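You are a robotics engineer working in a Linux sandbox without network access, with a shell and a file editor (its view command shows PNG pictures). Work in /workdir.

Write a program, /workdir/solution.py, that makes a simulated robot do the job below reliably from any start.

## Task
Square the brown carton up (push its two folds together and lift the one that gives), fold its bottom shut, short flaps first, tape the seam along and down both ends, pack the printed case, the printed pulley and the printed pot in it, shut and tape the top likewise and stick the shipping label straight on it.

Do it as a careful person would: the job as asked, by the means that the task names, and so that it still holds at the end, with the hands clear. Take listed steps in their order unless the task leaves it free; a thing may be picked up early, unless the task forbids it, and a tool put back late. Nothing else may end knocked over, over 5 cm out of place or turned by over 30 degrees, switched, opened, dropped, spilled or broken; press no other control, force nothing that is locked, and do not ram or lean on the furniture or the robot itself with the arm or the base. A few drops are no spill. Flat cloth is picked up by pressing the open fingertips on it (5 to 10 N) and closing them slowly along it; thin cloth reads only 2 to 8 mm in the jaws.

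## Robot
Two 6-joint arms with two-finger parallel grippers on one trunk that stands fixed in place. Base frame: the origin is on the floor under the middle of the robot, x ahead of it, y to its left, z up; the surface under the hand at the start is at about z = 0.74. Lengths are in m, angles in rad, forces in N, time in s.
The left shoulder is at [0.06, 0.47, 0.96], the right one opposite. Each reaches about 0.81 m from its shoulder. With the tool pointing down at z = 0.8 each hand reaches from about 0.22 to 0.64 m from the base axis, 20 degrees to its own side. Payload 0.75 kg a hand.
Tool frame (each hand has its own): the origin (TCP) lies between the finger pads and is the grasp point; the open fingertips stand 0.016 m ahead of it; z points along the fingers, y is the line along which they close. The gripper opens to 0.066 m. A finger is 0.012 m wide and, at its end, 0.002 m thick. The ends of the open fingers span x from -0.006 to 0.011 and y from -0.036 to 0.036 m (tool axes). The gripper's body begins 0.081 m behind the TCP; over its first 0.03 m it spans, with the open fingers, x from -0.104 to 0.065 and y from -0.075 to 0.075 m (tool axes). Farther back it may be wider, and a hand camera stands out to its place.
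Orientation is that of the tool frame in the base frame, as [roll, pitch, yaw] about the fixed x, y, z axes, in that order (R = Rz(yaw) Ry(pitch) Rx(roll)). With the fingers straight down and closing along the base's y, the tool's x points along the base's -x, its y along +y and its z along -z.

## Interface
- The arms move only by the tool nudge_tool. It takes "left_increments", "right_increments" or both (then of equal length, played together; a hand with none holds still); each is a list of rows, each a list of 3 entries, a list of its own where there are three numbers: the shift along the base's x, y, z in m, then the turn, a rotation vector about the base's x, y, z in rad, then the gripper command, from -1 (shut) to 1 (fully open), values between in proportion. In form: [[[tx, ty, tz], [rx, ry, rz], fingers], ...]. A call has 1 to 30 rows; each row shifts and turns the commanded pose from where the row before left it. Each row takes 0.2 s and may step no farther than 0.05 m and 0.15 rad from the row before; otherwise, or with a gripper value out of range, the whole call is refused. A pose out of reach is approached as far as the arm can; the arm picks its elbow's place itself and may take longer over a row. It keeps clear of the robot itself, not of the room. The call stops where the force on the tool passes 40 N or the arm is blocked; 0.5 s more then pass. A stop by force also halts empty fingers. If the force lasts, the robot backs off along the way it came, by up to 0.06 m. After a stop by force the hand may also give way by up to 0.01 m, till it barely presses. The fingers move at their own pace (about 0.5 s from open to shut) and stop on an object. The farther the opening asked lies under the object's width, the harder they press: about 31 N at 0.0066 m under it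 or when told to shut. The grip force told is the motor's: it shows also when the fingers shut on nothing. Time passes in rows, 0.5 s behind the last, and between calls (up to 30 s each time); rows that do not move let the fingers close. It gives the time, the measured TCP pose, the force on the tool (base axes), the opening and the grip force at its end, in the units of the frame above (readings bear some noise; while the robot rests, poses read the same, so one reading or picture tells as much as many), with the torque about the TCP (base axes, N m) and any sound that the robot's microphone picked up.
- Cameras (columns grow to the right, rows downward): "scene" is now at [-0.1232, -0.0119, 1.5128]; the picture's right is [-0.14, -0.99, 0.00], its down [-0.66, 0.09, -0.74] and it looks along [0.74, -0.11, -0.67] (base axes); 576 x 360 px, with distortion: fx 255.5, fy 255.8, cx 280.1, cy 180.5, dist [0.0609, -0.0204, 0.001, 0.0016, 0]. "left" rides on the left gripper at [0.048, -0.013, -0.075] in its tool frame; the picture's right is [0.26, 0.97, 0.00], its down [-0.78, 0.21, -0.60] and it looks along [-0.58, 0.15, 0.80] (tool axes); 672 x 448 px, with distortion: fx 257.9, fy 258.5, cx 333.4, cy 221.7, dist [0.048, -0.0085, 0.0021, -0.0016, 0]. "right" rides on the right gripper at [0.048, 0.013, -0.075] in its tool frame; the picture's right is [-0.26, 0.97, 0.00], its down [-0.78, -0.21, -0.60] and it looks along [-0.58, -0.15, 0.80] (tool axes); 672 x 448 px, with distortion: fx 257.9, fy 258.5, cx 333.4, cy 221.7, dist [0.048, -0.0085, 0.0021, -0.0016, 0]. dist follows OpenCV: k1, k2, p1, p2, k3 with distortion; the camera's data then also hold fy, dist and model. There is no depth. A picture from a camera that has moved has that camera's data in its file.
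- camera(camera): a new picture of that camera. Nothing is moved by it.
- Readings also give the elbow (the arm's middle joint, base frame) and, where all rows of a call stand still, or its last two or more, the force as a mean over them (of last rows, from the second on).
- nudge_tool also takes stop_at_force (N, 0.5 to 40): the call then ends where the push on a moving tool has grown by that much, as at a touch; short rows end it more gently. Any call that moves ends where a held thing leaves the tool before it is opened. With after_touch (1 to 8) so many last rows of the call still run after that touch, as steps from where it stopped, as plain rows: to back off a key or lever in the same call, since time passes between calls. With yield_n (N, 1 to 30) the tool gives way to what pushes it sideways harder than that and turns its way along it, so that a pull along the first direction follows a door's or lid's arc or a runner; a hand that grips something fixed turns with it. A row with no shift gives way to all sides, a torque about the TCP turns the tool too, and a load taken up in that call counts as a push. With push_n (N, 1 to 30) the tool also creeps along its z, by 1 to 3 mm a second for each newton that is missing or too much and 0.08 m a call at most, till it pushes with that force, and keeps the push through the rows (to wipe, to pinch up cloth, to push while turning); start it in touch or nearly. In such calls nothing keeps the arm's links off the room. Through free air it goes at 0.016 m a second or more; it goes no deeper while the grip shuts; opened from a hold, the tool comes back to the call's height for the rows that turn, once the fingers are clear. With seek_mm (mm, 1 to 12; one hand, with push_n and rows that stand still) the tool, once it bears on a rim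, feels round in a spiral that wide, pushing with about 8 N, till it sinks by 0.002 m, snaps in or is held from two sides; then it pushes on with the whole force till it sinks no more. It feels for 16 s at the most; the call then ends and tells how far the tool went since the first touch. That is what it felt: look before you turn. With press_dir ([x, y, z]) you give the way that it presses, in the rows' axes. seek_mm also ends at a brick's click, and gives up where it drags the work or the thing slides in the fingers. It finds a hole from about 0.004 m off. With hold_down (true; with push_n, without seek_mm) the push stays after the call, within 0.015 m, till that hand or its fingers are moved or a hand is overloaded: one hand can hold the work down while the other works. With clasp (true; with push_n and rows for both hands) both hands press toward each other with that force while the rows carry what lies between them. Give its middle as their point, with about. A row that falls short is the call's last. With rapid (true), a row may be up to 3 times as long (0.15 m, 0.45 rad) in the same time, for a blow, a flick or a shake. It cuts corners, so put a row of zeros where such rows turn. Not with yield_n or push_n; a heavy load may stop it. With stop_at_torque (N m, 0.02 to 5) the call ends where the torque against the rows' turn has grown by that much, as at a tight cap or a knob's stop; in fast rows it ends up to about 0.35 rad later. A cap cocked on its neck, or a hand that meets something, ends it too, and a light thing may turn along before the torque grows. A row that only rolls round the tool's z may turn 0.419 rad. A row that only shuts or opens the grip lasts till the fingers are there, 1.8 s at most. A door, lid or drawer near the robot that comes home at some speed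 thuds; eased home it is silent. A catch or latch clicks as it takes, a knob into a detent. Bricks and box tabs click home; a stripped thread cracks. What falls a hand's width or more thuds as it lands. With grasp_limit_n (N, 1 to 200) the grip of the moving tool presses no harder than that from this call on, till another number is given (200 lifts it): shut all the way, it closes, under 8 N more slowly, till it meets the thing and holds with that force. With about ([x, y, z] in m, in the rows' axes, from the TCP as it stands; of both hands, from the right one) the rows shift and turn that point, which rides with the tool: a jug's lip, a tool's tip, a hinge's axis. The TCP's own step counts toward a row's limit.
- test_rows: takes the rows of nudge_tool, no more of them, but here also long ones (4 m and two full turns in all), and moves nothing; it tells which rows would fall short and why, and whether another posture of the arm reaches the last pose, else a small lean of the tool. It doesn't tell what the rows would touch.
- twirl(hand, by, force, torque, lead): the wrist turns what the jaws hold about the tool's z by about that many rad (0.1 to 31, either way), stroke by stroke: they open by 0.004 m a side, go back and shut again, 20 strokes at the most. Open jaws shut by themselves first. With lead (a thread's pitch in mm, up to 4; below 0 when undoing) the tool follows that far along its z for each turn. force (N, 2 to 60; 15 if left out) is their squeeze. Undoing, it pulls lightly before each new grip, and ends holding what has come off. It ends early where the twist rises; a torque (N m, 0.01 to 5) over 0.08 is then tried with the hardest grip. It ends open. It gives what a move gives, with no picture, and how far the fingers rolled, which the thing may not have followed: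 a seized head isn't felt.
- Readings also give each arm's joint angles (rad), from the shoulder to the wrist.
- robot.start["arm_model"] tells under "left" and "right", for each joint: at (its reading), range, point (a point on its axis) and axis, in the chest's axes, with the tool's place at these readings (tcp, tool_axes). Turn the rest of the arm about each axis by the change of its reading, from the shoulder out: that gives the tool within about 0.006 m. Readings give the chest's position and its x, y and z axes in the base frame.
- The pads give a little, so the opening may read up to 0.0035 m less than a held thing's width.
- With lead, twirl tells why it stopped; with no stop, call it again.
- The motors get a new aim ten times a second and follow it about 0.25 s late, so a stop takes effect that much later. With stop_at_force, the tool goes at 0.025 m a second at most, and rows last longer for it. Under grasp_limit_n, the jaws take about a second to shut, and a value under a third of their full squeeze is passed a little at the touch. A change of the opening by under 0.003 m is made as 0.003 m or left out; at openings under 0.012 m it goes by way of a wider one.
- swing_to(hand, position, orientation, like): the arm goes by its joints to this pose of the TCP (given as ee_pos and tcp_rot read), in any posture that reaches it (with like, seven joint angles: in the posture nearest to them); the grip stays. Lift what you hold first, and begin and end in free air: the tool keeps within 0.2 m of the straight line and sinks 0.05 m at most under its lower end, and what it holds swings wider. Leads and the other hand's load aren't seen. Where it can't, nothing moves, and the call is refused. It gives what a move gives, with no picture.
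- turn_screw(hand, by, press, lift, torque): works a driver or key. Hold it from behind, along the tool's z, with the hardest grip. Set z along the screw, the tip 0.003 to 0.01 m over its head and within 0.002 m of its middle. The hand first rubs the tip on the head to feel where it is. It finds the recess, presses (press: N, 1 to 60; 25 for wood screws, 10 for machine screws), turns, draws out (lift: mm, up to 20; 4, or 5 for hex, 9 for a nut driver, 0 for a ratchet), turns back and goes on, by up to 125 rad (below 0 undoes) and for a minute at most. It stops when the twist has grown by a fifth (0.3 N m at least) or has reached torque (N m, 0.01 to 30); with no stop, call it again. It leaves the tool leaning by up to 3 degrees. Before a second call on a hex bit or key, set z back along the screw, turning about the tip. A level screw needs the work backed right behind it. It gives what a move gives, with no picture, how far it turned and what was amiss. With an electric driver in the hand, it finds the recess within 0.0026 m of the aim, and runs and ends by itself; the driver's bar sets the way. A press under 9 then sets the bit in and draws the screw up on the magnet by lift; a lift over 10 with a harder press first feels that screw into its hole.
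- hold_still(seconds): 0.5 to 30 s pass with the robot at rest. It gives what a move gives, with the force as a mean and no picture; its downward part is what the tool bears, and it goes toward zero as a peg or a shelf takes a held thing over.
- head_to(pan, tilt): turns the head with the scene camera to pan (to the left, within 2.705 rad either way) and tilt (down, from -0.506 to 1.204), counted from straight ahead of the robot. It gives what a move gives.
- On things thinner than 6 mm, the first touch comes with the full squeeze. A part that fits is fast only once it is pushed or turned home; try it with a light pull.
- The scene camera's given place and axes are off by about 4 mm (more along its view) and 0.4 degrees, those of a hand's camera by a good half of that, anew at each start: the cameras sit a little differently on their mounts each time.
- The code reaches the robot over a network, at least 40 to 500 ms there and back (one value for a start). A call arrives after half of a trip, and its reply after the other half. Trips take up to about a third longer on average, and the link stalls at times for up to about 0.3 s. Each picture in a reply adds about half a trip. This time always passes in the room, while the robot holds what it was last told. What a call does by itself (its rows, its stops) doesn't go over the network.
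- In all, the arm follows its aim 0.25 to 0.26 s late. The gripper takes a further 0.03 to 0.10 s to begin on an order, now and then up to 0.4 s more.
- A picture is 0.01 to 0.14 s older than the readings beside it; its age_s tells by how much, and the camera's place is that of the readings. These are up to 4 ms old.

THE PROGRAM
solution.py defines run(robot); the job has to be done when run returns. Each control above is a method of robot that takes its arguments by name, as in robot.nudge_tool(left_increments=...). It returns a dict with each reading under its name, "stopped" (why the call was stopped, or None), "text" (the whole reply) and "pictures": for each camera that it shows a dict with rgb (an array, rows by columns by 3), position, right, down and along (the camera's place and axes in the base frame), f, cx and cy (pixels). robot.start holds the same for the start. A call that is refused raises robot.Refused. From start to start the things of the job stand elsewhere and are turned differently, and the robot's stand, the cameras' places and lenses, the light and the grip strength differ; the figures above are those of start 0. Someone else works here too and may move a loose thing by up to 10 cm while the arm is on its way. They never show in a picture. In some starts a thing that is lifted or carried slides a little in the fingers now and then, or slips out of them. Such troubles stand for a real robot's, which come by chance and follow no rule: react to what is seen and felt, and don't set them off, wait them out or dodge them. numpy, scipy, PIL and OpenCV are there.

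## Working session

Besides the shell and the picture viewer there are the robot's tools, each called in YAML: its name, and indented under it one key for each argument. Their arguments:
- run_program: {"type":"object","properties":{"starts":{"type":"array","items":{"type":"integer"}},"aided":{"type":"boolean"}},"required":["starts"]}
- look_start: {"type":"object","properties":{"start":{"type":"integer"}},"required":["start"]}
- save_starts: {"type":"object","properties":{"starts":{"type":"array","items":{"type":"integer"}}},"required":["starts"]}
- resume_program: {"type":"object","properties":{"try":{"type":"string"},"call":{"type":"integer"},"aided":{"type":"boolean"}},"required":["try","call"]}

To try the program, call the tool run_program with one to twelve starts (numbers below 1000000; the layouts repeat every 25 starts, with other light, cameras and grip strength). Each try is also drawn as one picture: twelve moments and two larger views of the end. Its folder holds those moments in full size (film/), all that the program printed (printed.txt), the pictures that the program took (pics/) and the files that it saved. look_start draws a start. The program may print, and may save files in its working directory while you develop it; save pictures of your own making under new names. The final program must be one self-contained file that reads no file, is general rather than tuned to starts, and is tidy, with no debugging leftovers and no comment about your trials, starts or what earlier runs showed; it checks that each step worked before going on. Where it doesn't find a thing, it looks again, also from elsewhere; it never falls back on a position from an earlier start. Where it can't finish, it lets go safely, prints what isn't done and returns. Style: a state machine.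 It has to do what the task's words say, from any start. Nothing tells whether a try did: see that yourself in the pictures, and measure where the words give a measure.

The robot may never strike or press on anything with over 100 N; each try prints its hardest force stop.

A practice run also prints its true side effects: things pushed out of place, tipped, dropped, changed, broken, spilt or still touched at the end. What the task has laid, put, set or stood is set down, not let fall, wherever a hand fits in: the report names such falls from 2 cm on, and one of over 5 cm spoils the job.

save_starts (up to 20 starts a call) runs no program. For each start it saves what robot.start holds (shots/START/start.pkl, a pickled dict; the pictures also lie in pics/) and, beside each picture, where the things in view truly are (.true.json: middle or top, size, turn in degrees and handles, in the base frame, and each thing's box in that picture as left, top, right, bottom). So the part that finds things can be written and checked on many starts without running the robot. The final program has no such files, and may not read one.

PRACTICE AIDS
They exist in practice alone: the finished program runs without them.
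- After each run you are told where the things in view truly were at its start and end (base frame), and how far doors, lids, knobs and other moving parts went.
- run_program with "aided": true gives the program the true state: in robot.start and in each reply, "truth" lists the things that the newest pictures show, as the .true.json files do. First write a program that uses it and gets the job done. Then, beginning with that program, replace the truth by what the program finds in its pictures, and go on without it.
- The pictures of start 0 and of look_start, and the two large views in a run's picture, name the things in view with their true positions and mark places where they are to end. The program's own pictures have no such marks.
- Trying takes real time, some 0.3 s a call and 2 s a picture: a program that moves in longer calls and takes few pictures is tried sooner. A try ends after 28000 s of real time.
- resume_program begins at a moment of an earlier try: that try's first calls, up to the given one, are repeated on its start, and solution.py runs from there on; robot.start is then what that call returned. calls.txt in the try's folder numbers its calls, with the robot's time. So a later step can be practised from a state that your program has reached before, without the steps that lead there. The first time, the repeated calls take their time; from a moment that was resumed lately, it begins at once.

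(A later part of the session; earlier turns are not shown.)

```bash
cd /workdir && cat src/g_paths.py; cat dev/hooks.py
```

```text
# ---------------------------------------------------------------- paths of the hands

def side(hand):
    return 1 if hand == "left" else -1


def from_shoulder(hand, point):
    return unit((point - vec(0.06, 0.47 * side(hand), 0)) * LEVEL)


def looking(place, target, roll):
    """Tool pose that puts the hand's camera at a place, with a point in the free part of its picture."""
    R = axes(target - place, -heading(roll)) @ about_y(rad(16))
    return place - R @ vec(0.048, 0, -0.075), R


def surveying(hand, place, target, roll):
    mirror = vec(1, side(hand), 1)
    return looking(mirror * place, mirror * (*target, TABLE), roll * side(hand))


def drag_paths(stops, height=0.0):
    """Shut fingertips on the flat or the sealed carton, as it goes through these places."""
    paths = {}
    for h in HANDS:
        points = [(c.lid - 0.003 * Z if c.up else c.foot + 0.012 * Z) - 0.09 * side(h) * c.u + height * Z
                  for c in stops]
        paths[h] = [tip_at(p, tilted(from_shoulder(h, p), np.clip(250 * (norm(
            (p - vec(0.06, 0.47 * side(h), 0)) * LEVEL) - 0.47), 12, 45))) for p in points]
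    return paths


def opened(carton, slide, shear=90):
    """The lying carton at a stage of its opening. It slides to the right, which makes room on its left."""
    along = [slide * np.interp(s, (20, 80), (0, 1)) + 0.075 * np.cos(rad(s)) for s in (carton.shear, shear)]
    return carton.but(place=carton.centre + (along[1] - along[0]) * carton.u, shear=shear)


def fold_poses(carton, slide, shear, gap=0.0, lift=0.0):
    """Open fingers at the two folds of the opening carton, so far off them and over them.

    The flat carton gives only if it is pushed at the height of its creases. Later the right fingers'
    sides bear on their fold from above, so that they can go on alone once the walls stand upright.
    """
    u, a = carton.u, rad(shear)
    left_fold = opened(carton, slide, shear).foot - (0.11 + 0.075 * np.cos(a)) * u
    right_fold = left_fold + (0.22 + 0.15 * np.cos(a) + 0.002 * np.sin(a)) * u + (0.0027 + 0.153 * np.sin(a)) * Z
    lean = np.interp(shear, (45, 85), (20, 44))
    depth = np.interp(shear, (25, 45, 85), (0, 0.008, 0.014))
    return {"left": tip_at(left_fold - gap * u + (lift + 0.01 * np.sin(rad(lean))) * Z,
                           tilted(u, lean), vec(-0.001, 0, 0.016)),
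            "right": tip_at(right_fold + gap * u + lift * Z, tilted(-u, np.interp(shear, (20, 45, 85), (24, 5, -12))),
                            vec(-0.001 - 0.21 * depth, 0, 0.016 - depth))}


def stand_frames(tube, goal):
    """Middle and axes of the carton while it is lifted and turned bottom up."""
    frames = []
    for angle, height in ((0, 0.0785), (16, 0.135), (35, 0.18), (60, 0.18), (92, 0.16), (92, 0.12)):
        f = np.clip((angle - 16) / 74, 0, 1)
        frames.append((tube.foot + (goal.foot - tube.foot) * f + height * Z,
                       about_z(wrap(goal.yaw - tube.yaw) * f) @ turn(tube.u, -rad(angle)) @ tube.R))
    return frames


def stand_path(tube, goal):
    """The left hand takes the upper bottom flap of the lying carton, and stands the carton up by it."""
    a = rad(50)
    held = axes(vec(np.sin(a), np.cos(a), 0), vec(np.cos(a), -np.sin(a), 0))
    grasp = vec(0.075 * np.cos(rad(tube.shear)), -0.098, 0.075 * np.sin(rad(tube.shear)) + 0.002)
    path = [tip_at(middle + R @ grasp, R @ held, vec(0.004, 0, 0.008)) for middle, R in stand_frames(tube, goal)]
    path[0] = tip_at(tube.centre + tube.R @ grasp, path[1][1], vec(0.004, 0, 0.008))
    back = -0.075 * tube.R @ held[:, 2]
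    return [shifted(path[0], back + 0.08 * Z), shifted(path[0], back + 0.012 * Z)] + path


def short_flap_paths(carton):
    """The inner fingertip of each open hand bends a short flap in, until the hand straddles flap and wall."""
    hinge, paths = carton.centre + Carton.SHORT_HINGE * Z, {h: [] for h in HANDS}
    for h, (inward, height) in itertools.product(HANDS, (
            (-0.035, 0.1), (-0.025, 0.062), (0, 0.06), (0.026, 0.048), (0.04, 0.025), (0.042, 0), (0.035, -0.03))):
        out, late = -side(h) * carton.u, np.interp(inward, (-0.025, 0.026), (0, 1))
        lean = -0.21 * out + 0.1 * carton.n if h == "left" else -0.21 * late * out + (0.45 - 0.21 * late) * carton.n
        R = axes(lean - Z, carton.n)
        inner = vec(0.004, -0.034 * np.sign(R[:, 1] @ out), 0.016)
        paths[h].append(tip_at(hinge + (0.11 - inward) * out + height * Z, R, inner))
    return paths


def over_lid(carton, way, lean, *places):
    """Poses with the fingertips at places along the lid, across it and over it.

    The tool leans toward a direction that is counted from the carton's length.
    """
    R = tilted(heading(carton.yaw + rad(way)), lean)
    return [tip_at(carton.lid + np.array(place) @ np.array([carton.u, carton.n, Z]), R) for place in places]


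def long_flap_paths(carton):
    """The right hand backs the carton up while the left folds the far flap; then the right folds the near
    one, and the left takes over both with open fingers."""
    return [("right", over_lid(carton, 90, 38, (-0.02, -0.12, 0.11), (-0.02, -0.12, 0.026), (-0.02, -0.083, 0.026))),
            ("left", over_lid(carton, -18, 40, (-0.04, 0.125, 0.12), (-0.04, 0.125, 0.056), (-0.04, 0.048, 0.054),
                              (-0.04, 0.02, 0.042), (-0.04, 0.012, 0.026), (-0.04, 0.024, 0))),
            ("right", over_lid(carton, 90, 38, (-0.02, -0.115, 0.026), (0, -0.115, 0.06), (0, -0.058, 0.058),
                               (0, -0.032, 0.044), (0, -0.023, 0.026), (0, -0.03, 0),
                               (0, -0.03, 0.04), (0, -0.12, 0.1))),
            ("left", over_lid(carton, -18, 40, (-0.04, 0.038, 0.076))
             + over_lid(carton, 0, 35, (-0.09, 0.004, 0.076), (-0.09, 0.002, 0)))]


class Hold:
    """How the tape gun sits in the right hand: its nose sinks as it is lifted."""
    GRASP = vec(-0.061, -0.016, -0.003)
    PIVOT = 52                                      # degrees; the more, the longer the handle lies between the pads
    WEIGHT, GIVE = 4.5, 0.13                        # N, and rad for each N m about the roll's axis

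    def __init__(self, pivot=PIVOT, roller=None):
        self.pivot = pivot
        self.R = about_y(-rad(pivot)) * (1, -1, -1)
        self.middle = self.R @ (0.025 * X - self.GRASP)
        self.roller = self.R @ (ROLLER - self.GRASP) if roller is None else roller

    def pose(self, carton, place, lean, steer=0.0, force=np.zeros(3)):
        """The roller at a place on the carton's track, the handle leaning ahead.

        The pads give, so the hand turns farther than the gun when the roller presses.
        """
        G = about_z(-steer) @ axes(-carton.n, -Z * np.cos(rad(lean)) + carton.u * np.sin(rad(lean)))
        p, R = tip_at(carton.lid + carton.track @ place, G @ self.R.T, self.roller)
        torque = np.cross(R @ self.roller, force) + np.cross(R @ self.middle, self.WEIGHT * Z)
        return p, turn(carton.n, self.GIVE * torque @ carton.n) @ R


def gun_path(gun, roll=0, pivot=Hold.PIVOT):
    """From over the lying gun down to its handle, and up again while its nose stays on the table.

    The wrist is near one end of its roll; `roll` tells which, if that is settled.
    """
    middle, yaw = gun
    grasp = middle + about_z(yaw) @ Hold.GRASP
    askew = wrap(yaw - bearing(from_shoulder("right", grasp)))
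    roll = np.copysign(1, roll or askew)
    way = heading(yaw - askew + roll * max(roll * askew, rad(11)))
    R = axes(-Z, way)
    path = [(grasp + height * Z, R) for height in (0.13, 0.045, 0)]
    for angle in (pivot / 3, pivot * 2 / 3, *np.linspace(pivot, 70, 4)):
        a = rad(angle)
        path.append((grasp + (0.21 * np.sin(a) - 0.019) * Z,
                     turn(np.cross(Z, way), rad(max(0, angle - pivot))) @ R))
    return path + [shifted(path[-1], 0.04 * Z)]


def swung(first, last, way):
    """From one pose to another by a turn round the vertical, to the left (1) or to the right (-1).

    It rises first and travels late.
    """
    angle = way * (way * (bearing(last[1][:, 1]) - bearing(first[1][:, 1])) % (2 * np.pi))
    return [(first[0] + (last[0] - first[0]) * (f * f, f * f, min(1, 1.5 * f)),
             about_z(angle * f) @ between(first, (last[0], about_z(-angle) @ last[1]), f)[1])
            for f in np.linspace(0, 1, 16)]


def clasping(middle, A, lean, gap=0.0):
    """Open fingertips of both hands on the long walls of the carton, whose axes are A.

    The tips hold only while they stand nearly square on the card.
    """
    poses = {}
    for h, roll in zip(HANDS, (163, 25)):
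        out, line = side(h) * Y, about_y(rad(roll)) @ X
        z = np.cross(out, line) * np.sin(rad(lean)) - out * np.cos(rad(lean))
        poses[h] = tip_at(middle + A @ ((Carton.WIDTH / 2 + Carton.BOARD + gap) * out - 0.02 * Z),
                          A @ axes(z, np.cross(line, z)))
    return poses


def turning_frames(start, goal):
    """Middle and axes of the carton, and the hands' lean, while it is turned over in the air."""
    high = vec(0.385, -0.01, 0.98)
    stages = ([(start.centre + height * Z, start.yaw, 0, -12) for height in (0, 0.06)]
              + [(high, rad(-15), 45 * k, 4 * k - 8) for k in range(5)]
              + [(goal.centre + height * Z, goal.yaw, 180, 12) for height in (0.08, 0.015, -0.002)])
    return [(middle, about_z(yaw) @ about_y(-rad(angle)), lean) for middle, yaw, angle, lean in stages]


def turning_paths(start, goal):
    frames = turning_frames(start, goal)
    (a, A, first), (b, B, last) = frames[0], frames[-1]
    poses = ([clasping(a + 0.1 * Z, A, first - 20, 0.025), clasping(a, A, first, 0.015)]
             + [clasping(*frame) for frame in frames]
             + [clasping(b + 0.005 * Z, B, last, 0.015), clasping(b + 0.13 * Z, B, last + 25, 0.03)])
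    return {h: [pose[h] for pose in poses] for h in HANDS}


def holding(name, foot, way, lean, sign):
    """The left hand on a part whose foot is at a point. The pot is taken by its wall, to this side of it."""
    return tip_at(foot + GRASP_HEIGHT[name] * Z, tilted(way, lean), vec(0.004, 0.023 * sign * (name == "pot"), 0.006))


def picking_path(name, foot, way, lean, sign):
    return [holding(name, foot + height * Z - back * way, way, lean, sign)
            for height, back in ((0.19, 0.03), (0.09, 0.02), (0.04, 0.005), (0, 0))]


OPENING = {"case": 1, "pulley": 1, "pot": -0.05}
GRASP_HEIGHT = {"case": 0.021, "pulley": 0.018, "pot": 0.028}
GRASPED = {"case": (0.045, 0.056), "pulley": (0.044, 0.055), "pot": (0.002, 0.012)}
# Places along and across the carton, near its middle, where the short flaps do not sweep.
SLOTS = {"case": (0, 0.03), "pulley": (-0.028, -0.035), "pot": (0.028, -0.035)}


def packing_path(carton, name, sign):
    """The gripper is too broad to go in upright: it leans, and sets the part down by the wall it points at."""
    along, across = SLOTS[name] * vec(1, sign)
    path = []
    for f, height, roll in ((0.2, 0.21, 16), (0.6, 0.17, 10), (1, 0.11, 0), (1, 0.015, 0)):
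        p, R = holding(name, carton.foot + f * (along * carton.u + across * carton.n) + height * Z,
                       np.sign(across) * carton.n, 28, sign)
        path.append((p, turn(carton.n, -rad(roll)) @ R))
    return path


def towing_paths(stops):
    """The left hand pinches the left short flap of the standing carton, as that goes through these places."""
    return {"left": [tip_at(c.centre - 0.112 * c.u + (Carton.SHORT_HINGE + Carton.FLAP - 0.022) * Z,
                            tilted(c.up * c.rise, 10 if c.up > 0 else 24)) for c in stops]}


def beside_path(carton):
    """The left hand makes way for the tape gun, and holds the lid down next to the seam."""
    return (over_lid(carton, 0, 35, (-0.095, 0.002, 0.03), (-0.115, 0.05, 0.07), (-0.09, 0.12, 0.07))
            + over_lid(carton, -50, 50, (-0.01, 0.09, 0.04), (-0.01, 0.055, 0.025), (-0.01, 0.055, 0)))


def pinching(label, grasp, pitch, ahead=0.0, back=0.0, height=0.0):
    """The right hand on the near end of a label that lies at (middle, bearing); or so far from there.

    grasp tells how many degrees askew the hand points, and to which side its camera stands.
    """
    (middle, yaw), (askew, roll) = label, grasp
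    way, a = heading(yaw), rad(pitch)
    R = turn(way * np.sin(a) + Z * np.cos(a), rad(askew)) @ axes(way * np.cos(a) - Z * np.sin(a), roll * np.cross(Z, way))
    return tip_at(middle + (0.017 - LABEL_SIZE[0] / 2 + ahead) * way - back * R[:, 2] + height * Z, R)


LABEL_PLACE = vec(-0.008, -0.03, 0)       # on the right half of the lid, along the seam


def label_place(carton):
    return carton.lid + about_z(carton.yaw) @ LABEL_PLACE, carton.yaw


def peeling_path(label, grasp, pitch):
    return [pinching(label, grasp, pitch, *stage) for stage in (
        (0, 0.05, 0.12), (0, 0.05), (), (-0.03, 0, 0.02), (-0.05, 0, 0.07), (-0.05, 0, 0.17))]


def laying_path(place, grasp):
    """The hanging end lands first, and stays where it is while the hand sinks. Then the fingers draw out."""
    return [pinching(place, grasp, *stage) for stage in (
        (20, 0.012, 0, 0.13), (-3, 0, 0, 0.11), (18, 0.014, 0, 0.065), (18, 0.014, 0, 0.05), (22, 0.005, 0, 0.03),
        (27, 0.001, 0, 0.014), (27, 0, 0.035, 0.008), (27, 0, 0.05, 0.12))]


def smoothing_path(carton):
    """The left fingertips come down on the label's far end, and stroke it down to and fro."""
    return over_lid(carton, -45, 52, *(LABEL_PLACE + np.array([
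        (0, 0.14, 0.1), (0.03, 0, 0.04), (0.03, 0, 0), (0.03, 0.014, 0), (-0.036, 0.014, 0), (-0.036, -0.014, 0),
        (0.036, -0.014, 0), (0.036, -0.014, 0.03), (0, 0.14, 0.1)])))


END = Carton.LENGTH / 2 + Carton.BOARD
# The roller's way: its place on the track, and the lean of the gun.
TAPE_WAY = (((-0.15, 0, 0.035), 6), ((-0.15, 0, -0.045), -2), ((-0.125, 0, 0.02), -2), ((0.035, 0, 0.012), 8),
            ((0.08, 0, 0.012), 47), ((0.13, 0, 0.012), 47), ((0.15, 0, -0.045), 56), ((0.15, 0, 0.05), 28))


# ---------------------------------------------------------------- plans
# A plan gives the points of the room that a piece of work takes up, and its (hand, path) pairs.

def shape(*cartons):
    return np.vstack([carton.edges(0.04)[0] for carton in cartons])


def opening(carton, slide):
    shears = [carton.shear] + [s for s in (20, 45, 65, 85, 110, 135) if s > carton.shear]
    stages = [(carton.shear, 0.025, 0.09), (carton.shear, 0.025)] + [(s,) for s in shears]
    poses = [fold_poses(carton, slide, *stage) for stage in stages]
    tube = opened(carton, slide)
    return (shape(*(opened(carton, slide, shear) for shear in shears)),
            [("left", [pose["left"] for pose in poses[:-2]]), ("right", [pose["right"] for pose in poses]),
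             ("left", stand_path(tube, tube)[:4])])


def closing(carton, _):
    roller = carton.lid + np.array([(a, b, -0.068) for a in (-0.16, 0.14, 0.17) for b in (-0.035, 0.035)]) @ (
        np.array([carton.u, carton.n, Z]))
    moves = [("right", [Hold().pose(carton, *stage) for stage in TAPE_WAY]), ("left", beside_path(carton))]
    moves += list(short_flap_paths(carton).items()) + long_flap_paths(carton)
    return np.vstack([shape(carton), roller]), moves + (clasp(carton, _)[1] if carton.up < 0 else [])


def clasp(carton, _):
    paths = turning_paths(carton, carton)
    return shape(carton), [(h, paths[h][:4] if carton.up < 0 else paths[h][-5:]) for h in HANDS]


def packing(carton, sign):
    return shape(carton), [("left", packing_path(carton, name, sign)) for name in SLOTS]


def labelling(carton, grasp):
    return shape(carton), [("right", laying_path(label_place(carton), grasp)), ("left", smoothing_path(carton))]

# ======== development hooks (not part of the final program)
import pickle, os, time
from PIL import Image
np.set_printoptions(precision=3, suppress=True, linewidth=200)
class Spy:
    def __init__(s, robot, n=0):
        s.r=robot; s.start=robot.start; s.n=n; s.Refused=robot.Refused; s.T={}; s.seen=set(); s.last=robot.start; s.note(robot.start)
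    def note(s,r):
        for t in r.get('truth',[]) or []: s.T[t['name'].replace('brown carton ','')]=t
        if r.get('truth') is not None: s.seen={t['name'].replace('brown carton ','') for t in r['truth']}
        if 'left_ee_pos' in r: s.last=r
    def __getattr__(s,name):
        f=getattr(s.r,name)
        def call(**k):
            try: r=f(**k)
            except s.Refused as e: print('  REFUSED',name,e); raise
            s.n+=1; s.note(r)
            for l in r['text'].split('\n'):
                if name!='camera' and l and not l.startswith(('heard: rip','left_','right_','time_s','chest','head pan','left joints','right joints','stopped in','stops so far')): print(f'  #{s.n}>>',l[:200])
            if name=='camera':
                c=k['camera']; p=r['pictures'][c]; f_=f'{s.n:03d}_{c[0]}'
                Image.fromarray(p['rgb']).save(f_+'.png')
                pickle.dump(dict(pic=p,truth=r.get('truth'),T=s.T,r={k:v for k,v in s.last.items() if k not in('pictures','truth','text','arm_model')}),open(f_+'.pkl','wb'))
            return r
        return call
def true_carton(T,seen=None):
    """centre, R, shear"""
    S={k:v for k,v in T.items() if seen is None or k in seen}
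    th=S['left wall']['now'] if 'left wall' in S else 180-S['back wall']['now'] if 'back wall' in S else S['right wall']['now'] if 'right wall' in S else 90
    e=vec(np.cos(rad(th)),0,np.sin(rad(th))); P=[];Q=[];D=[];E=[]; f=-0.075*e
    M={'front':(f,0.0505,-X),'back':(f+0.15*e,0.0505,X),'left':(f+0.075*e-0.11*X,0.0465,e),'right':(f+0.075*e+0.11*X,0.0465,-e)}
    for s_,(p,hv,ax) in M.items():
        for n,sg in (('bottom',-1),('top',1)):
            t=S.get(f'{s_} {n} flap')
            if t: P.append(p+sg*hv*Y); Q.append(t['pivot']); D.append(-sg*ax); E.append(t['axis'])
    if len(P)<2: return None
    for n in ('left wall','back wall'):
        if n in S: D.append(-Y); E.append(S[n]['axis'])
    P,Q,D,E=map(np.array,(P,Q,D,E))
    R=Rotation.align_vectors(np.vstack([Q-Q.mean(0),0.05*E]),np.vstack([P-P.mean(0),0.05*D]))[0].as_matrix()
    return Q.mean(0)-R@P.mean(0),R,th
def mm(v): return (1e3*np.asarray(v)).round().astype(int)
START=int(os.getcwd().split('start')[-1].split('_')[0]) if 'start' in os.getcwd() else -1
def fmt(x):
    if isinstance(x,(float,np.floating)): return f'{x:.3g}'
    if isinstance(x,np.ndarray): return str(mm(x))
    if isinstance(x,dict) and 'centre' in x: return f"T{mm(x['centre'])}y{x['yaw']:.0f}t{x['tilt']}"
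    if isinstance(x,Carton): return f'C{mm(x.centre)[:2]}y{deg(x.yaw):.0f}s{x.shear:.0f}'
    return str(x)
def truth_line(j):
    r=j.body.robot; t=true_carton(r.T,r.seen)
    if not t: return ''
    c,R,th=t; o=f' T:{mm(c)} y{deg(bearing(R[:,0])):.0f} s{th:.0f} u_z{R[2,0]:.2f} v_z{R[2,1]:.2f}'
    for n in ('bottom','top'):
        a=[r.T[k]['now'] if k in r.seen else None for k in [f'{s} {n} flap' for s in('left','right','front','back')]]
        if any(x and abs(x)>4 for x in a): o+=' '+n[0].upper()+'/'.join('?' if x is None else f'{x:.0f}' for x in a)
    return o
def note(j,*what):
    b=j.body; print(f'#{b.robot.n}',*map(fmt,what),truth_line(j) if what[-1] is not None else '')
Job.note=note
def feel(j,tag,hs=HANDS):
    b=j.body; j.note(tag,*[f'{h[0]}:lag{mm(b.lag(h))} F{b.force(h).round().astype(int)}' for h in hs])
_picture=Body.picture
def picture(b,camera):
    v=_picture(b,camera); f=f'{b.robot.n:03d}_{camera[0]}.pkl'; d=pickle.load(open(f,'rb')); d['pose']=v.p,v.R; d['gains']=b.gains.get(camera,1.0); pickle.dump(d,open(f,'wb')); return v
Body.picture=picture
def checkpoint(j,state):
    r=j.body.robot; j.body.robot=None; pickle.dump((state,r.n,r.T,dump(j)),open(f'ck_{r.n}.pkl','wb')); j.body.robot=r; print(f'== #{r.n} t={r.last["time_s"]:.0f} {state}')
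def dump(o):
    if type(o).__name__ in ('Job','Body','Arm','Room','Carton','View','Hold'): return ('obj',type(o).__name__,dump(o.__dict__))
    if isinstance(o,dict): return {k:dump(v) for k,v in o.items() if k not in('truth','arm_model')}
    if isinstance(o,(list,tuple)): return type(o)(dump(v) for v in o)
    return o
def undump(o):
    if isinstance(o,tuple) and len(o)==3 and isinstance(o[0],str) and o[0]=='obj':
        x=object.__new__(globals()[o[1]]); x.__dict__.update(undump(o[2])); return x
    if isinstance(o,dict): return {k:undump(v) for k,v in o.items()}
    if isinstance(o,(list,tuple)): return type(o)(undump(v) for v in o)
    return o
def begin(robot,resume=None):
    spy=Spy(robot); j=Job(spy); state='survey'
    if resume:
        state,spy.n,T,d=pickle.load(open(f'/workdir/runs/{resume[0]}/ck_{resume[1]}.pkl','rb')); spy.T={**T,**spy.T}
        old=undump(d)
        for h,a in old.body.arms.items():
            for k,v in j.body.arms[h].__dict__.items():
                if k not in a.__dict__ or (k=='load' and not isinstance(a.load,tuple)): setattr(a,k,v)
        if old.carton: old.carton=old.carton.but()
        old.body.robot=spy; j.body.__dict__.update(old.body.__dict__); old.body=j.body; j.__dict__.update(old.__dict__)
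    return j,state
def steps(j,state,until=None,limit=3):
    count={}; fails=0
    while state and state!=until:
        count[state]=count.get(state,0)+1
        if count[state]>(3 if state=="take_gun" and j.taped==0 else 5 if state=="take_gun" else 9) or fails>limit: print('GIVE UP',state); return None
        try: state=getattr(j,state)()
        except (Failed,j.body.robot.Refused) as e:
            print('!! FAILED',j.body.robot.n,state,e); fails+=1; state='recover'
        checkpoint(j,state)
    return state
_take=Body.take
def take(b,reply):
    _take(b,reply)
    with open('log.pkl','ab') as f:
        for h,a in b.arms.items():
            if a.sent is not None and not reply.get('stopped'): pickle.dump((h,a.sent,a.q-a.offset,reply[h+'_ft_force'],reply[h+'_moment'],a.way),f)
Body.take=take

def true_gun(j):
    G=j.body.robot.T['red tape gun']; c=vec(*G['centre']); d=vec(*G['handles'][0])-c
    gy=-j.body.where('right')[1][:,1]
    R1=Rotation.align_vectors([unit(d),0.01*gy],[unit([-0.094,-0.016,0]),0.01*Y])[0].as_matrix()
    C=[turn(d,a)@R1 for a in rad(np.arange(-20,20,0.5))]
    k=np.argmin([abs(deg(np.arccos(R[2,2]))-G['tilt'])+0.03*abs(i*0.5-20) for i,R in enumerate(C)])
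    return c,C[k]
def gshow(j,tag,snap=True):
    b=j.body; r=b.robot
    if snap: b.picture('scene')
    o=f'#{r.n} {tag}'; tc=true_carton(r.T,r.seen); p,R=b.where('right'); K=j.carton
    m=p+R@j.hold.roller-K.lid; g0=b.goal('right'); g=g0[0]+g0[1]@j.hold.roller-K.lid; B=np.array([-K.u,K.n,Z])
    if snap: o+=f' goal{mm(B@g)} read{mm(B@m)}'
    if tc and 'red tape gun' in r.seen:
        c,Rc,th=tc; u=unit(Rc[:,0]*LEVEL); u=u*np.sign(u@K.u); n=np.cross(Z,u); g,G=true_gun(j); x=g+G@ROLLER-c-0.054*Z; gi=G.T@R[:,2]
        o+=f" true{mm([-x@u,x@n,x[2]])} lean{deg(np.arctan2(G[:,0]@u,-G[2,0])):.0f} side{deg(np.arcsin(G[2,2])):.0f} yaw{deg(np.arcsin(G[:,2]@u)):.0f} piv{deg(np.arctan2(gi[0],-gi[2])):.0f}"+(f" C{mm(B@(c-K.centre))[:2]}y{deg(wrap(bearing(u)-K.yaw)):.0f}" if snap else '')
    print(o,*b.heard,'M%.2f'%(np.array(b.reply['right_moment'])@K.n),'w%.1f'%(1e3*b.width('right')))
def cshow(j,tag):
    b=j.body; r=b.robot; b.picture('scene'); t=true_carton(r.T,r.seen); o=f'#{r.n} {tag} span{j.span():.3f}'
    if t:
        c,R,th=t; o+=f' c{mm(c)} y{deg(bearing(R[:,0])):.0f} uz{R[2,0]:.2f} wz{R[2,2]:.2f} s{th:.0f}'
        for h in HANDS:
            p,S=b.where(h); o+=f' {h[0]}:'+''.join(str(mm(R.T@(p+S@vec(0.004,y,0.016)-c))) for y in (-0.034,0.034))+f'F{(R.T@b.force(h)).round().astype(int)}'
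    print(o)
def resync(j,n):
    b=j.body; b.take(b.robot.start); b.robot.n=n
    for a in b.arms.values(): a.goal=a.q; a.push=np.zeros(3); a.way=np.zeros(6); a.sent=a.pose(a.q-a.offset)
def true_roller(j):
    r=j.body.robot; c,Rc,th=true_carton(r.T,r.seen); u=unit(Rc[:,0]*LEVEL); u=u*np.sign(u@j.carton.u); n=np.cross(Z,u); g,G=true_gun(j); x=g+G@ROLLER-c-0.054*Z
    return vec(-x@u,x@n,x[2])
def centre_roller(j,gain=0.6):
    e=true_roller(j)[1]; j.hold.roller=j.hold.roller+gain*e*j.body.goal('right')[1].T@j.carton.n
import builtins, traceback
def print(*a):
    s=' '.join(map(str,a))
    with open('log.txt','a') as f: f.write(s+'\n')
    if s.startswith(('!!','GIVE','Not done','END')): builtins.print(s[:160])
def full(robot,resume=None,until=None,limit=4,prep=None):
    j,st=begin(robot,resume)
    if prep: st=prep(j) or st
    try: print('END',steps(j,st,until,limit))
    except Exception: print('!! CRASH',traceback.format_exc()[-150:]); print(' ',traceback.format_exc())
def wall_b(j):
    K=j.carton; v=j.body.picture('scene'); K2,s=locate([v],K,0.02,6)
    print('END wallB',(100*tape_on(v,K2.lid-END*K2.u-np.outer(np.arange(0.006,0.061,0.006),Z),K2.n)).round().astype(int))
```

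```bash
cd /workdir && cat src/a_base.py src/d_carton.py src/f_room.py; ls runs | tail -22
```

```text
"""Squares up a flat carton, tapes its bottom, packs three parts, tapes its top and labels it."""
import collections
import contextlib
import functools
import itertools

import cv2
import numpy as np
from scipy import ndimage, optimize
from scipy.spatial.transform import Rotation

X, Y, Z = np.eye(3)
LEVEL = np.array([1.0, 1.0, 0.0])
HANDS = ("left", "right")
TABLE = 0.74
TIP = np.array([0.004, 0.0, 0.016])     # middle of the fingertips' ends, tool frame
rad, deg, norm = np.radians, np.degrees, np.linalg.norm


class Failed(Exception):
    """A step did not have the result it should have."""


# ---------------------------------------------------------------- geometry

def vec(*values):
    return np.array(values, float)


def unit(v):
    return np.asarray(v, float) / norm(v)


def heading(angle):
    return vec(np.cos(angle), np.sin(angle), 0)


def bearing(v):
    return float(np.arctan2(v[1], v[0]))


def wrap(angle, period=2 * np.pi):
    return (angle + period / 2) % period - period / 2


def spin(rotvec):
    return cv2.Rodrigues(np.asarray(rotvec, float))[0]


def turn(axis, angle):
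    return spin(unit(axis) * angle)


def rotvec(R):
    return Rotation.from_matrix(R).as_rotvec()


def axes(z, x):
    """Rotation with this z axis, and its x axis as near to x as can be."""
    z = unit(z)
    x = unit(x - z * (x @ z))
    return np.column_stack([x, np.cross(z, x), z])


def tilted(way, degrees):
    """Tool leaning from straight down toward a level direction, camera underneath."""
    a = rad(degrees)
    return axes(way * np.sin(a) - Z * np.cos(a), -way * np.cos(a) - Z * np.sin(a))


def tip_at(point, R, tip=TIP):
    """Tool pose that puts a point of the tool at a point of the room."""
    return point - R @ tip, R


def shifted(pose, by):
    return pose[0] + by, pose[1]


def between(a, b, f):
    return a[0] + (b[0] - a[0]) * f, spin(rotvec(b[1] @ a[1].T) * f) @ a[1]


def about_y(a):
    c, s = np.cos(a), np.sin(a)
    return np.array([[c, 0, s], [0, 1, 0], [-s, 0, c]])


def about_z(a):
    c, s = np.cos(a), np.sin(a)
    return np.array([[c, -s, 0], [s, c, 0], [0, 0, 1]])


# ---------------------------------------------------------------- the carton

class Carton:
    """Where the carton is and how it is folded.

    Its axes: u along its length, v from bottom to top, w from the front wall to the back wall.
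    `shear` is the angle between the walls; `flaps` holds how far the short and the long flaps
    are folded in, at the bottom and at the top.
    """
    LENGTH, WIDTH, BOARD = 0.22, 0.15, 0.0035       # inside, and the board's thickness
    SHORT_HINGE, LONG_HINGE, FLAP = 0.0465, 0.0505, 0.0755

    def __init__(self, place, yaw, up, shear=90, flaps=((0, 0), (0, 0))):
        """up: 0 lying on its front wall, -1 bottom up, 1 top up."""
        self.yaw, self.up, self.shear, self.flaps = yaw, up, shear, flaps
        self.u = heading(yaw)
        self.n = np.cross(Z, self.u)
        self.v = up * Z if up else self.n
        self.w = np.cross(self.u, self.v)
        self.R = np.column_stack([self.u, self.v, self.w])
        self.rise = self.u * np.cos(rad(shear)) + self.w * np.sin(rad(shear))       # along the short walls
        if not up:
            height = self.WIDTH / 2 * np.sin(rad(shear)) + self.BOARD
        else:
            height = self.LONG_HINGE + (self.BOARD if flaps[up < 0][1] > 45 else self.FLAP)
        self.centre = vec(place[0], place[1], TABLE + height)
        self.foot = vec(place[0], place[1], TABLE)
        self.lid = self.centre + (self.LONG_HINGE + self.BOARD) * Z
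        self.top = self.lid[2] + self.FLAP * np.cos(rad(min(flaps[up > 0])))
        self.track = np.column_stack([-self.u, self.n, Z])      # the tape's axes: ahead, across and up

    def but(self, **changes):
        return Carton(**{**dict(place=self.centre, yaw=self.yaw, up=self.up, shear=self.shear,
                                flaps=self.flaps), **changes})

    def folded(self, short, long):
        """The same carton with the flaps of its upper end folded so far."""
        flaps = list(self.flaps)
        flaps[self.up > 0] = short, long
        return self.but(flaps=tuple(flaps))

    def panels(self):
        """Outer faces of walls and flaps, each as a corner, two sides and whether it is a flap."""
        corner = self.centre - self.LENGTH / 2 * self.u - self.WIDTH / 2 * self.rise
        panels = []
        for k, side in enumerate((self.LENGTH * self.u, self.WIDTH * self.rise,
                                  -self.LENGTH * self.u, -self.WIDTH * self.rise)):
            along = unit(side)
            out = np.cross(self.v, along)
            hinge = (self.LONG_HINGE, self.SHORT_HINGE)[k % 2]
            panels.append((corner + self.BOARD * out - hinge * self.v, side, 2 * hinge * self.v, False))
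            for end, angles in zip((-self.v, self.v), self.flaps):
                a = rad(angles[1 - k % 2])
                face = out * np.cos(a) + end * np.sin(a)
                panels.append((corner + hinge * end + self.BOARD * face + 0.003 * along, side - 0.006 * along,
                               self.FLAP * (end * np.cos(a) - out * np.sin(a)), True))
            corner = corner + side
        return panels

    def edges(self, spacing=0.012):
        """Points on the edges that show in pictures, and the edges' directions."""
        points, directions = [], []
        for corner, a, b, flap in self.panels():
            lines = [(corner, b), (corner + a, b)]
            if flap:
                lines.append((corner + b, a))
                if abs(unit(b) @ self.v) < 0.8:
                    lines.append((corner, a))
            for start, side in lines:
                count = int(norm(side) / spacing)
                points.append(start + np.outer((np.arange(count) + 0.5) / count, side))
                directions.append(np.tile(unit(side), (count, 1)))
        return np.vstack(points), np.vstack(directions)

    def outline(self):
        """Points round the carton where it meets the table."""
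        half = (self.LENGTH / 2 + self.WIDTH / 2 * abs(np.cos(rad(self.shear))) + self.BOARD,
                self.WIDTH / 2 + self.BOARD if self.up else self.LONG_HINGE + self.FLAP)
        line, ends = np.linspace(-1, 1, 9), np.repeat([-1, 1], 9)
        ring = np.vstack([np.column_stack([np.tile(line, 2), ends]), np.column_stack([ends, np.tile(line, 2)])])
        return self.foot + ring * half @ np.array([self.u, self.n])

    def hides(self, points, eye):
        hidden = np.zeros(len(points), bool)
        sight = eye - points
        for corner, a, b, _ in self.panels():
            normal = unit(np.cross(a, b))
            f = (corner - points) @ normal / (sight @ normal + 1e-9)
            hit = points + f[:, None] * sight - corner
            hidden |= ((f * norm(sight, axis=1) > 0.002) & (f < 1)
                       & (np.abs(hit @ unit(a) - norm(a) / 2) < norm(a) / 2 + 0.002)
                       & (np.abs(hit @ unit(b) - norm(b) / 2) < norm(b) / 2 - 0.001))
        return hidden


def support(views, carton, shifts=np.zeros((1, 3)), spacing=0.012):
    """How strongly the pictures show the carton's edges, for each shift of the carton."""
    points, directions = carton.edges(spacing)
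    total, count = 0.0, 0.0
    for view in views:
        seen = ~carton.hides(points, view.p) & ((points - view.p) @ view.R[:, 2] > 0.05)
        if not seen.any():
            continue
        along = view.project(points[seen] + 0.001 * directions[seen]) - view.project(points[seen])
        along /= norm(along, axis=1, keepdims=True) + 1e-9
        slope = view.sample(points[seen] + shifts[:, None], view.slope)
        across = np.abs(slope[..., 0] * along[:, 1] - slope[..., 1] * along[:, 0])
        askew = np.abs(slope[..., 0] * along[:, 0] + slope[..., 1] * along[:, 1])
        clear = np.maximum(across - askew, 0)
        total += (clear / (clear + 0.08) + 0.2 * (1 - slope[..., 2])).sum(1)
        count += seen.sum()
    return total / max(count, 1)


def search(views, guess, reach, swing, step=0.003, spacing=0.012):
    """The carton near a guess, within so many metres and degrees; and its support."""
    shifts = grid(np.zeros(3), X, Y, np.broadcast_to(2 * np.array(reach) + 1e-6, 2), step).reshape(-1, 3)
    best = (-1, guess)
    for angle in np.arange(-rad(swing), rad(swing) + 1e-6, step / 0.13):
        carton = guess.but(yaw=guess.yaw + angle)
        scores = support(views, carton, shifts, spacing)
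        if scores.max() > best[0]:
            best = scores.max(), carton.but(place=carton.centre + shifts[scores.argmax()])
    return best[::-1]


def strongest(found):
    return max(found, key=lambda pair: pair[1])


def locate(views, guess, reach=0.03, swing=10, shears=(0,)):
    """As search, but finely; and the shear may differ from the guess by one of these angles."""
    if reach > 0.05:
        guess, reach, swing = search(views, guess, reach, swing, 0.006, 0.02)[0], 0.015, 6
    rough = strongest(search(views, guess.but(shear=guess.shear + s), reach, swing) for s in shears)[0]
    return strongest(search(views, rough.but(shear=rough.shear + s), 0.003, 1.5, 0.001)
                     for s in ((-3, -1.5, 0, 1.5, 3) if len(shears) > 1 else (0,)))


def find_flat_carton(view):
    """The flat carton: a plain brown oblong on the grained table. Its slots tell which way round it lies."""
    step = 0.005
    points = grid(vec(0.48, 0, TABLE + 0.01), X, Y, (0.8, 1.1), step)
    shade = np.log(view.sample(points).astype(np.float32) + 8)
    grain = np.abs(cv2.Laplacian(shade[..., 2], cv2.CV_32F))
    brown = (shade[..., 0] - shade[..., 2] > 0.3) & (shade[..., 0] > np.log(80))
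    tint = shade[..., 0] - 2 * shade[..., 2]
    likely = brown * (np.clip(1 - grain / 0.06, 0, 1) + np.clip((tint - np.median(tint[brown])) / 0.2, -1, 1))
    cells, best = grid(np.zeros(3), X, Y, (0.505, 0.505), step) + step / 2, (-np.inf,)
    for yaw in np.arange(0, np.pi, rad(3)):
        outside = (np.abs(cells @ about_z(yaw)) - (0.185, 0.126, 1)).max(2)
        scores = cv2.filter2D(likely, -1, 1.0 * (outside < 0) - 0.7 * (np.abs(outside - 0.015) < 0.015),
                              borderType=cv2.BORDER_CONSTANT)
        if scores.max() > best[0]:
            best = scores.max(), points.reshape(-1, 3)[scores.argmax()], yaw
    return strongest(locate([view], Carton(best[1], yaw, 0, 2), 0.03, 8) for yaw in (best[2], best[2] - np.pi))


# ---------------------------------------------------------------- room to move

def corners(xs, ys, zs):
    return np.array(list(itertools.product(xs, ys, zs)), float)


# Points on the open gripper, in the tool's axes: fingers, rail, camera, motor and wrist.
GRIPPER = np.vstack([corners([0.004], [-0.034, 0.034], [0.016]),
                     corners([-0.009, 0.02], [-0.045, 0.045], [-0.022]),
                     corners([-0.022, 0.022], [-0.075, 0, 0.075], [-0.081, -0.125]),
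                     corners([0.065], [-0.025, 0.025], [-0.067, -0.09]),
                     corners([-0.104], [-0.024, 0.024], [-0.105, -0.14]),
                     corners([-0.035, 0.035], [-0.035, 0.035], [-0.17, -0.23])])


class Room:
    """The things to keep clear of, as upright boxes."""

    def __init__(self):
        self.boxes = {}
        self.front = 0.0            # x of the table's front edge
        self.put("trunk", vec(-0.025, 0, 0), 0, (0.4, 1.2), 0.833)

    def put(self, name, middle, yaw, size, top):
        self.boxes[name] = vec(*middle[:2], 0), about_z(yaw), vec(size[0] / 2, size[1] / 2, top)

    def beside(self, carton):
        """This room with the standing carton in it."""
        room = Room()
        room.boxes = dict(self.boxes)
        room.put("carton", carton.centre, carton.yaw, (0.227, 0.157), carton.top)
        return room

    def covers(self, name, point):
        middle, R, half = self.boxes[name]
        return (np.abs((point - middle) @ R) < half)[:2].all()

    def clearance(self, points, shifts=np.zeros(3), but=()):
        """Least distance of the points from the boxes (up to 5 cm), for each shift of the points."""
        least = np.full(shifts.shape[:-1], 0.05)
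        for name, (middle, R, half) in self.boxes.items():
            low = points[points[:, 2] < half[2] + 0.05]
            if name not in but and len(low):
                out = np.abs((low - middle) @ R + (shifts @ R)[..., None, :]) - half
                least = np.minimum(least, np.maximum(np.maximum(out[..., 0], out[..., 1]), out[..., 2]).min(-1))
        return least


def gripper_points(poses):
    return np.vstack([p + GRIPPER @ R.T for p, R in poses])
112_start14
112_start16
113_start13
114_start16
115_start13
116_start13
117_start17
117_start18
117_start19
117_start20
117_start21
117_start22
118_start21
119_start18
120_start22
121_start22
122_start17
122_start19
122_start20
122_start21
122_start23
122_start24
```

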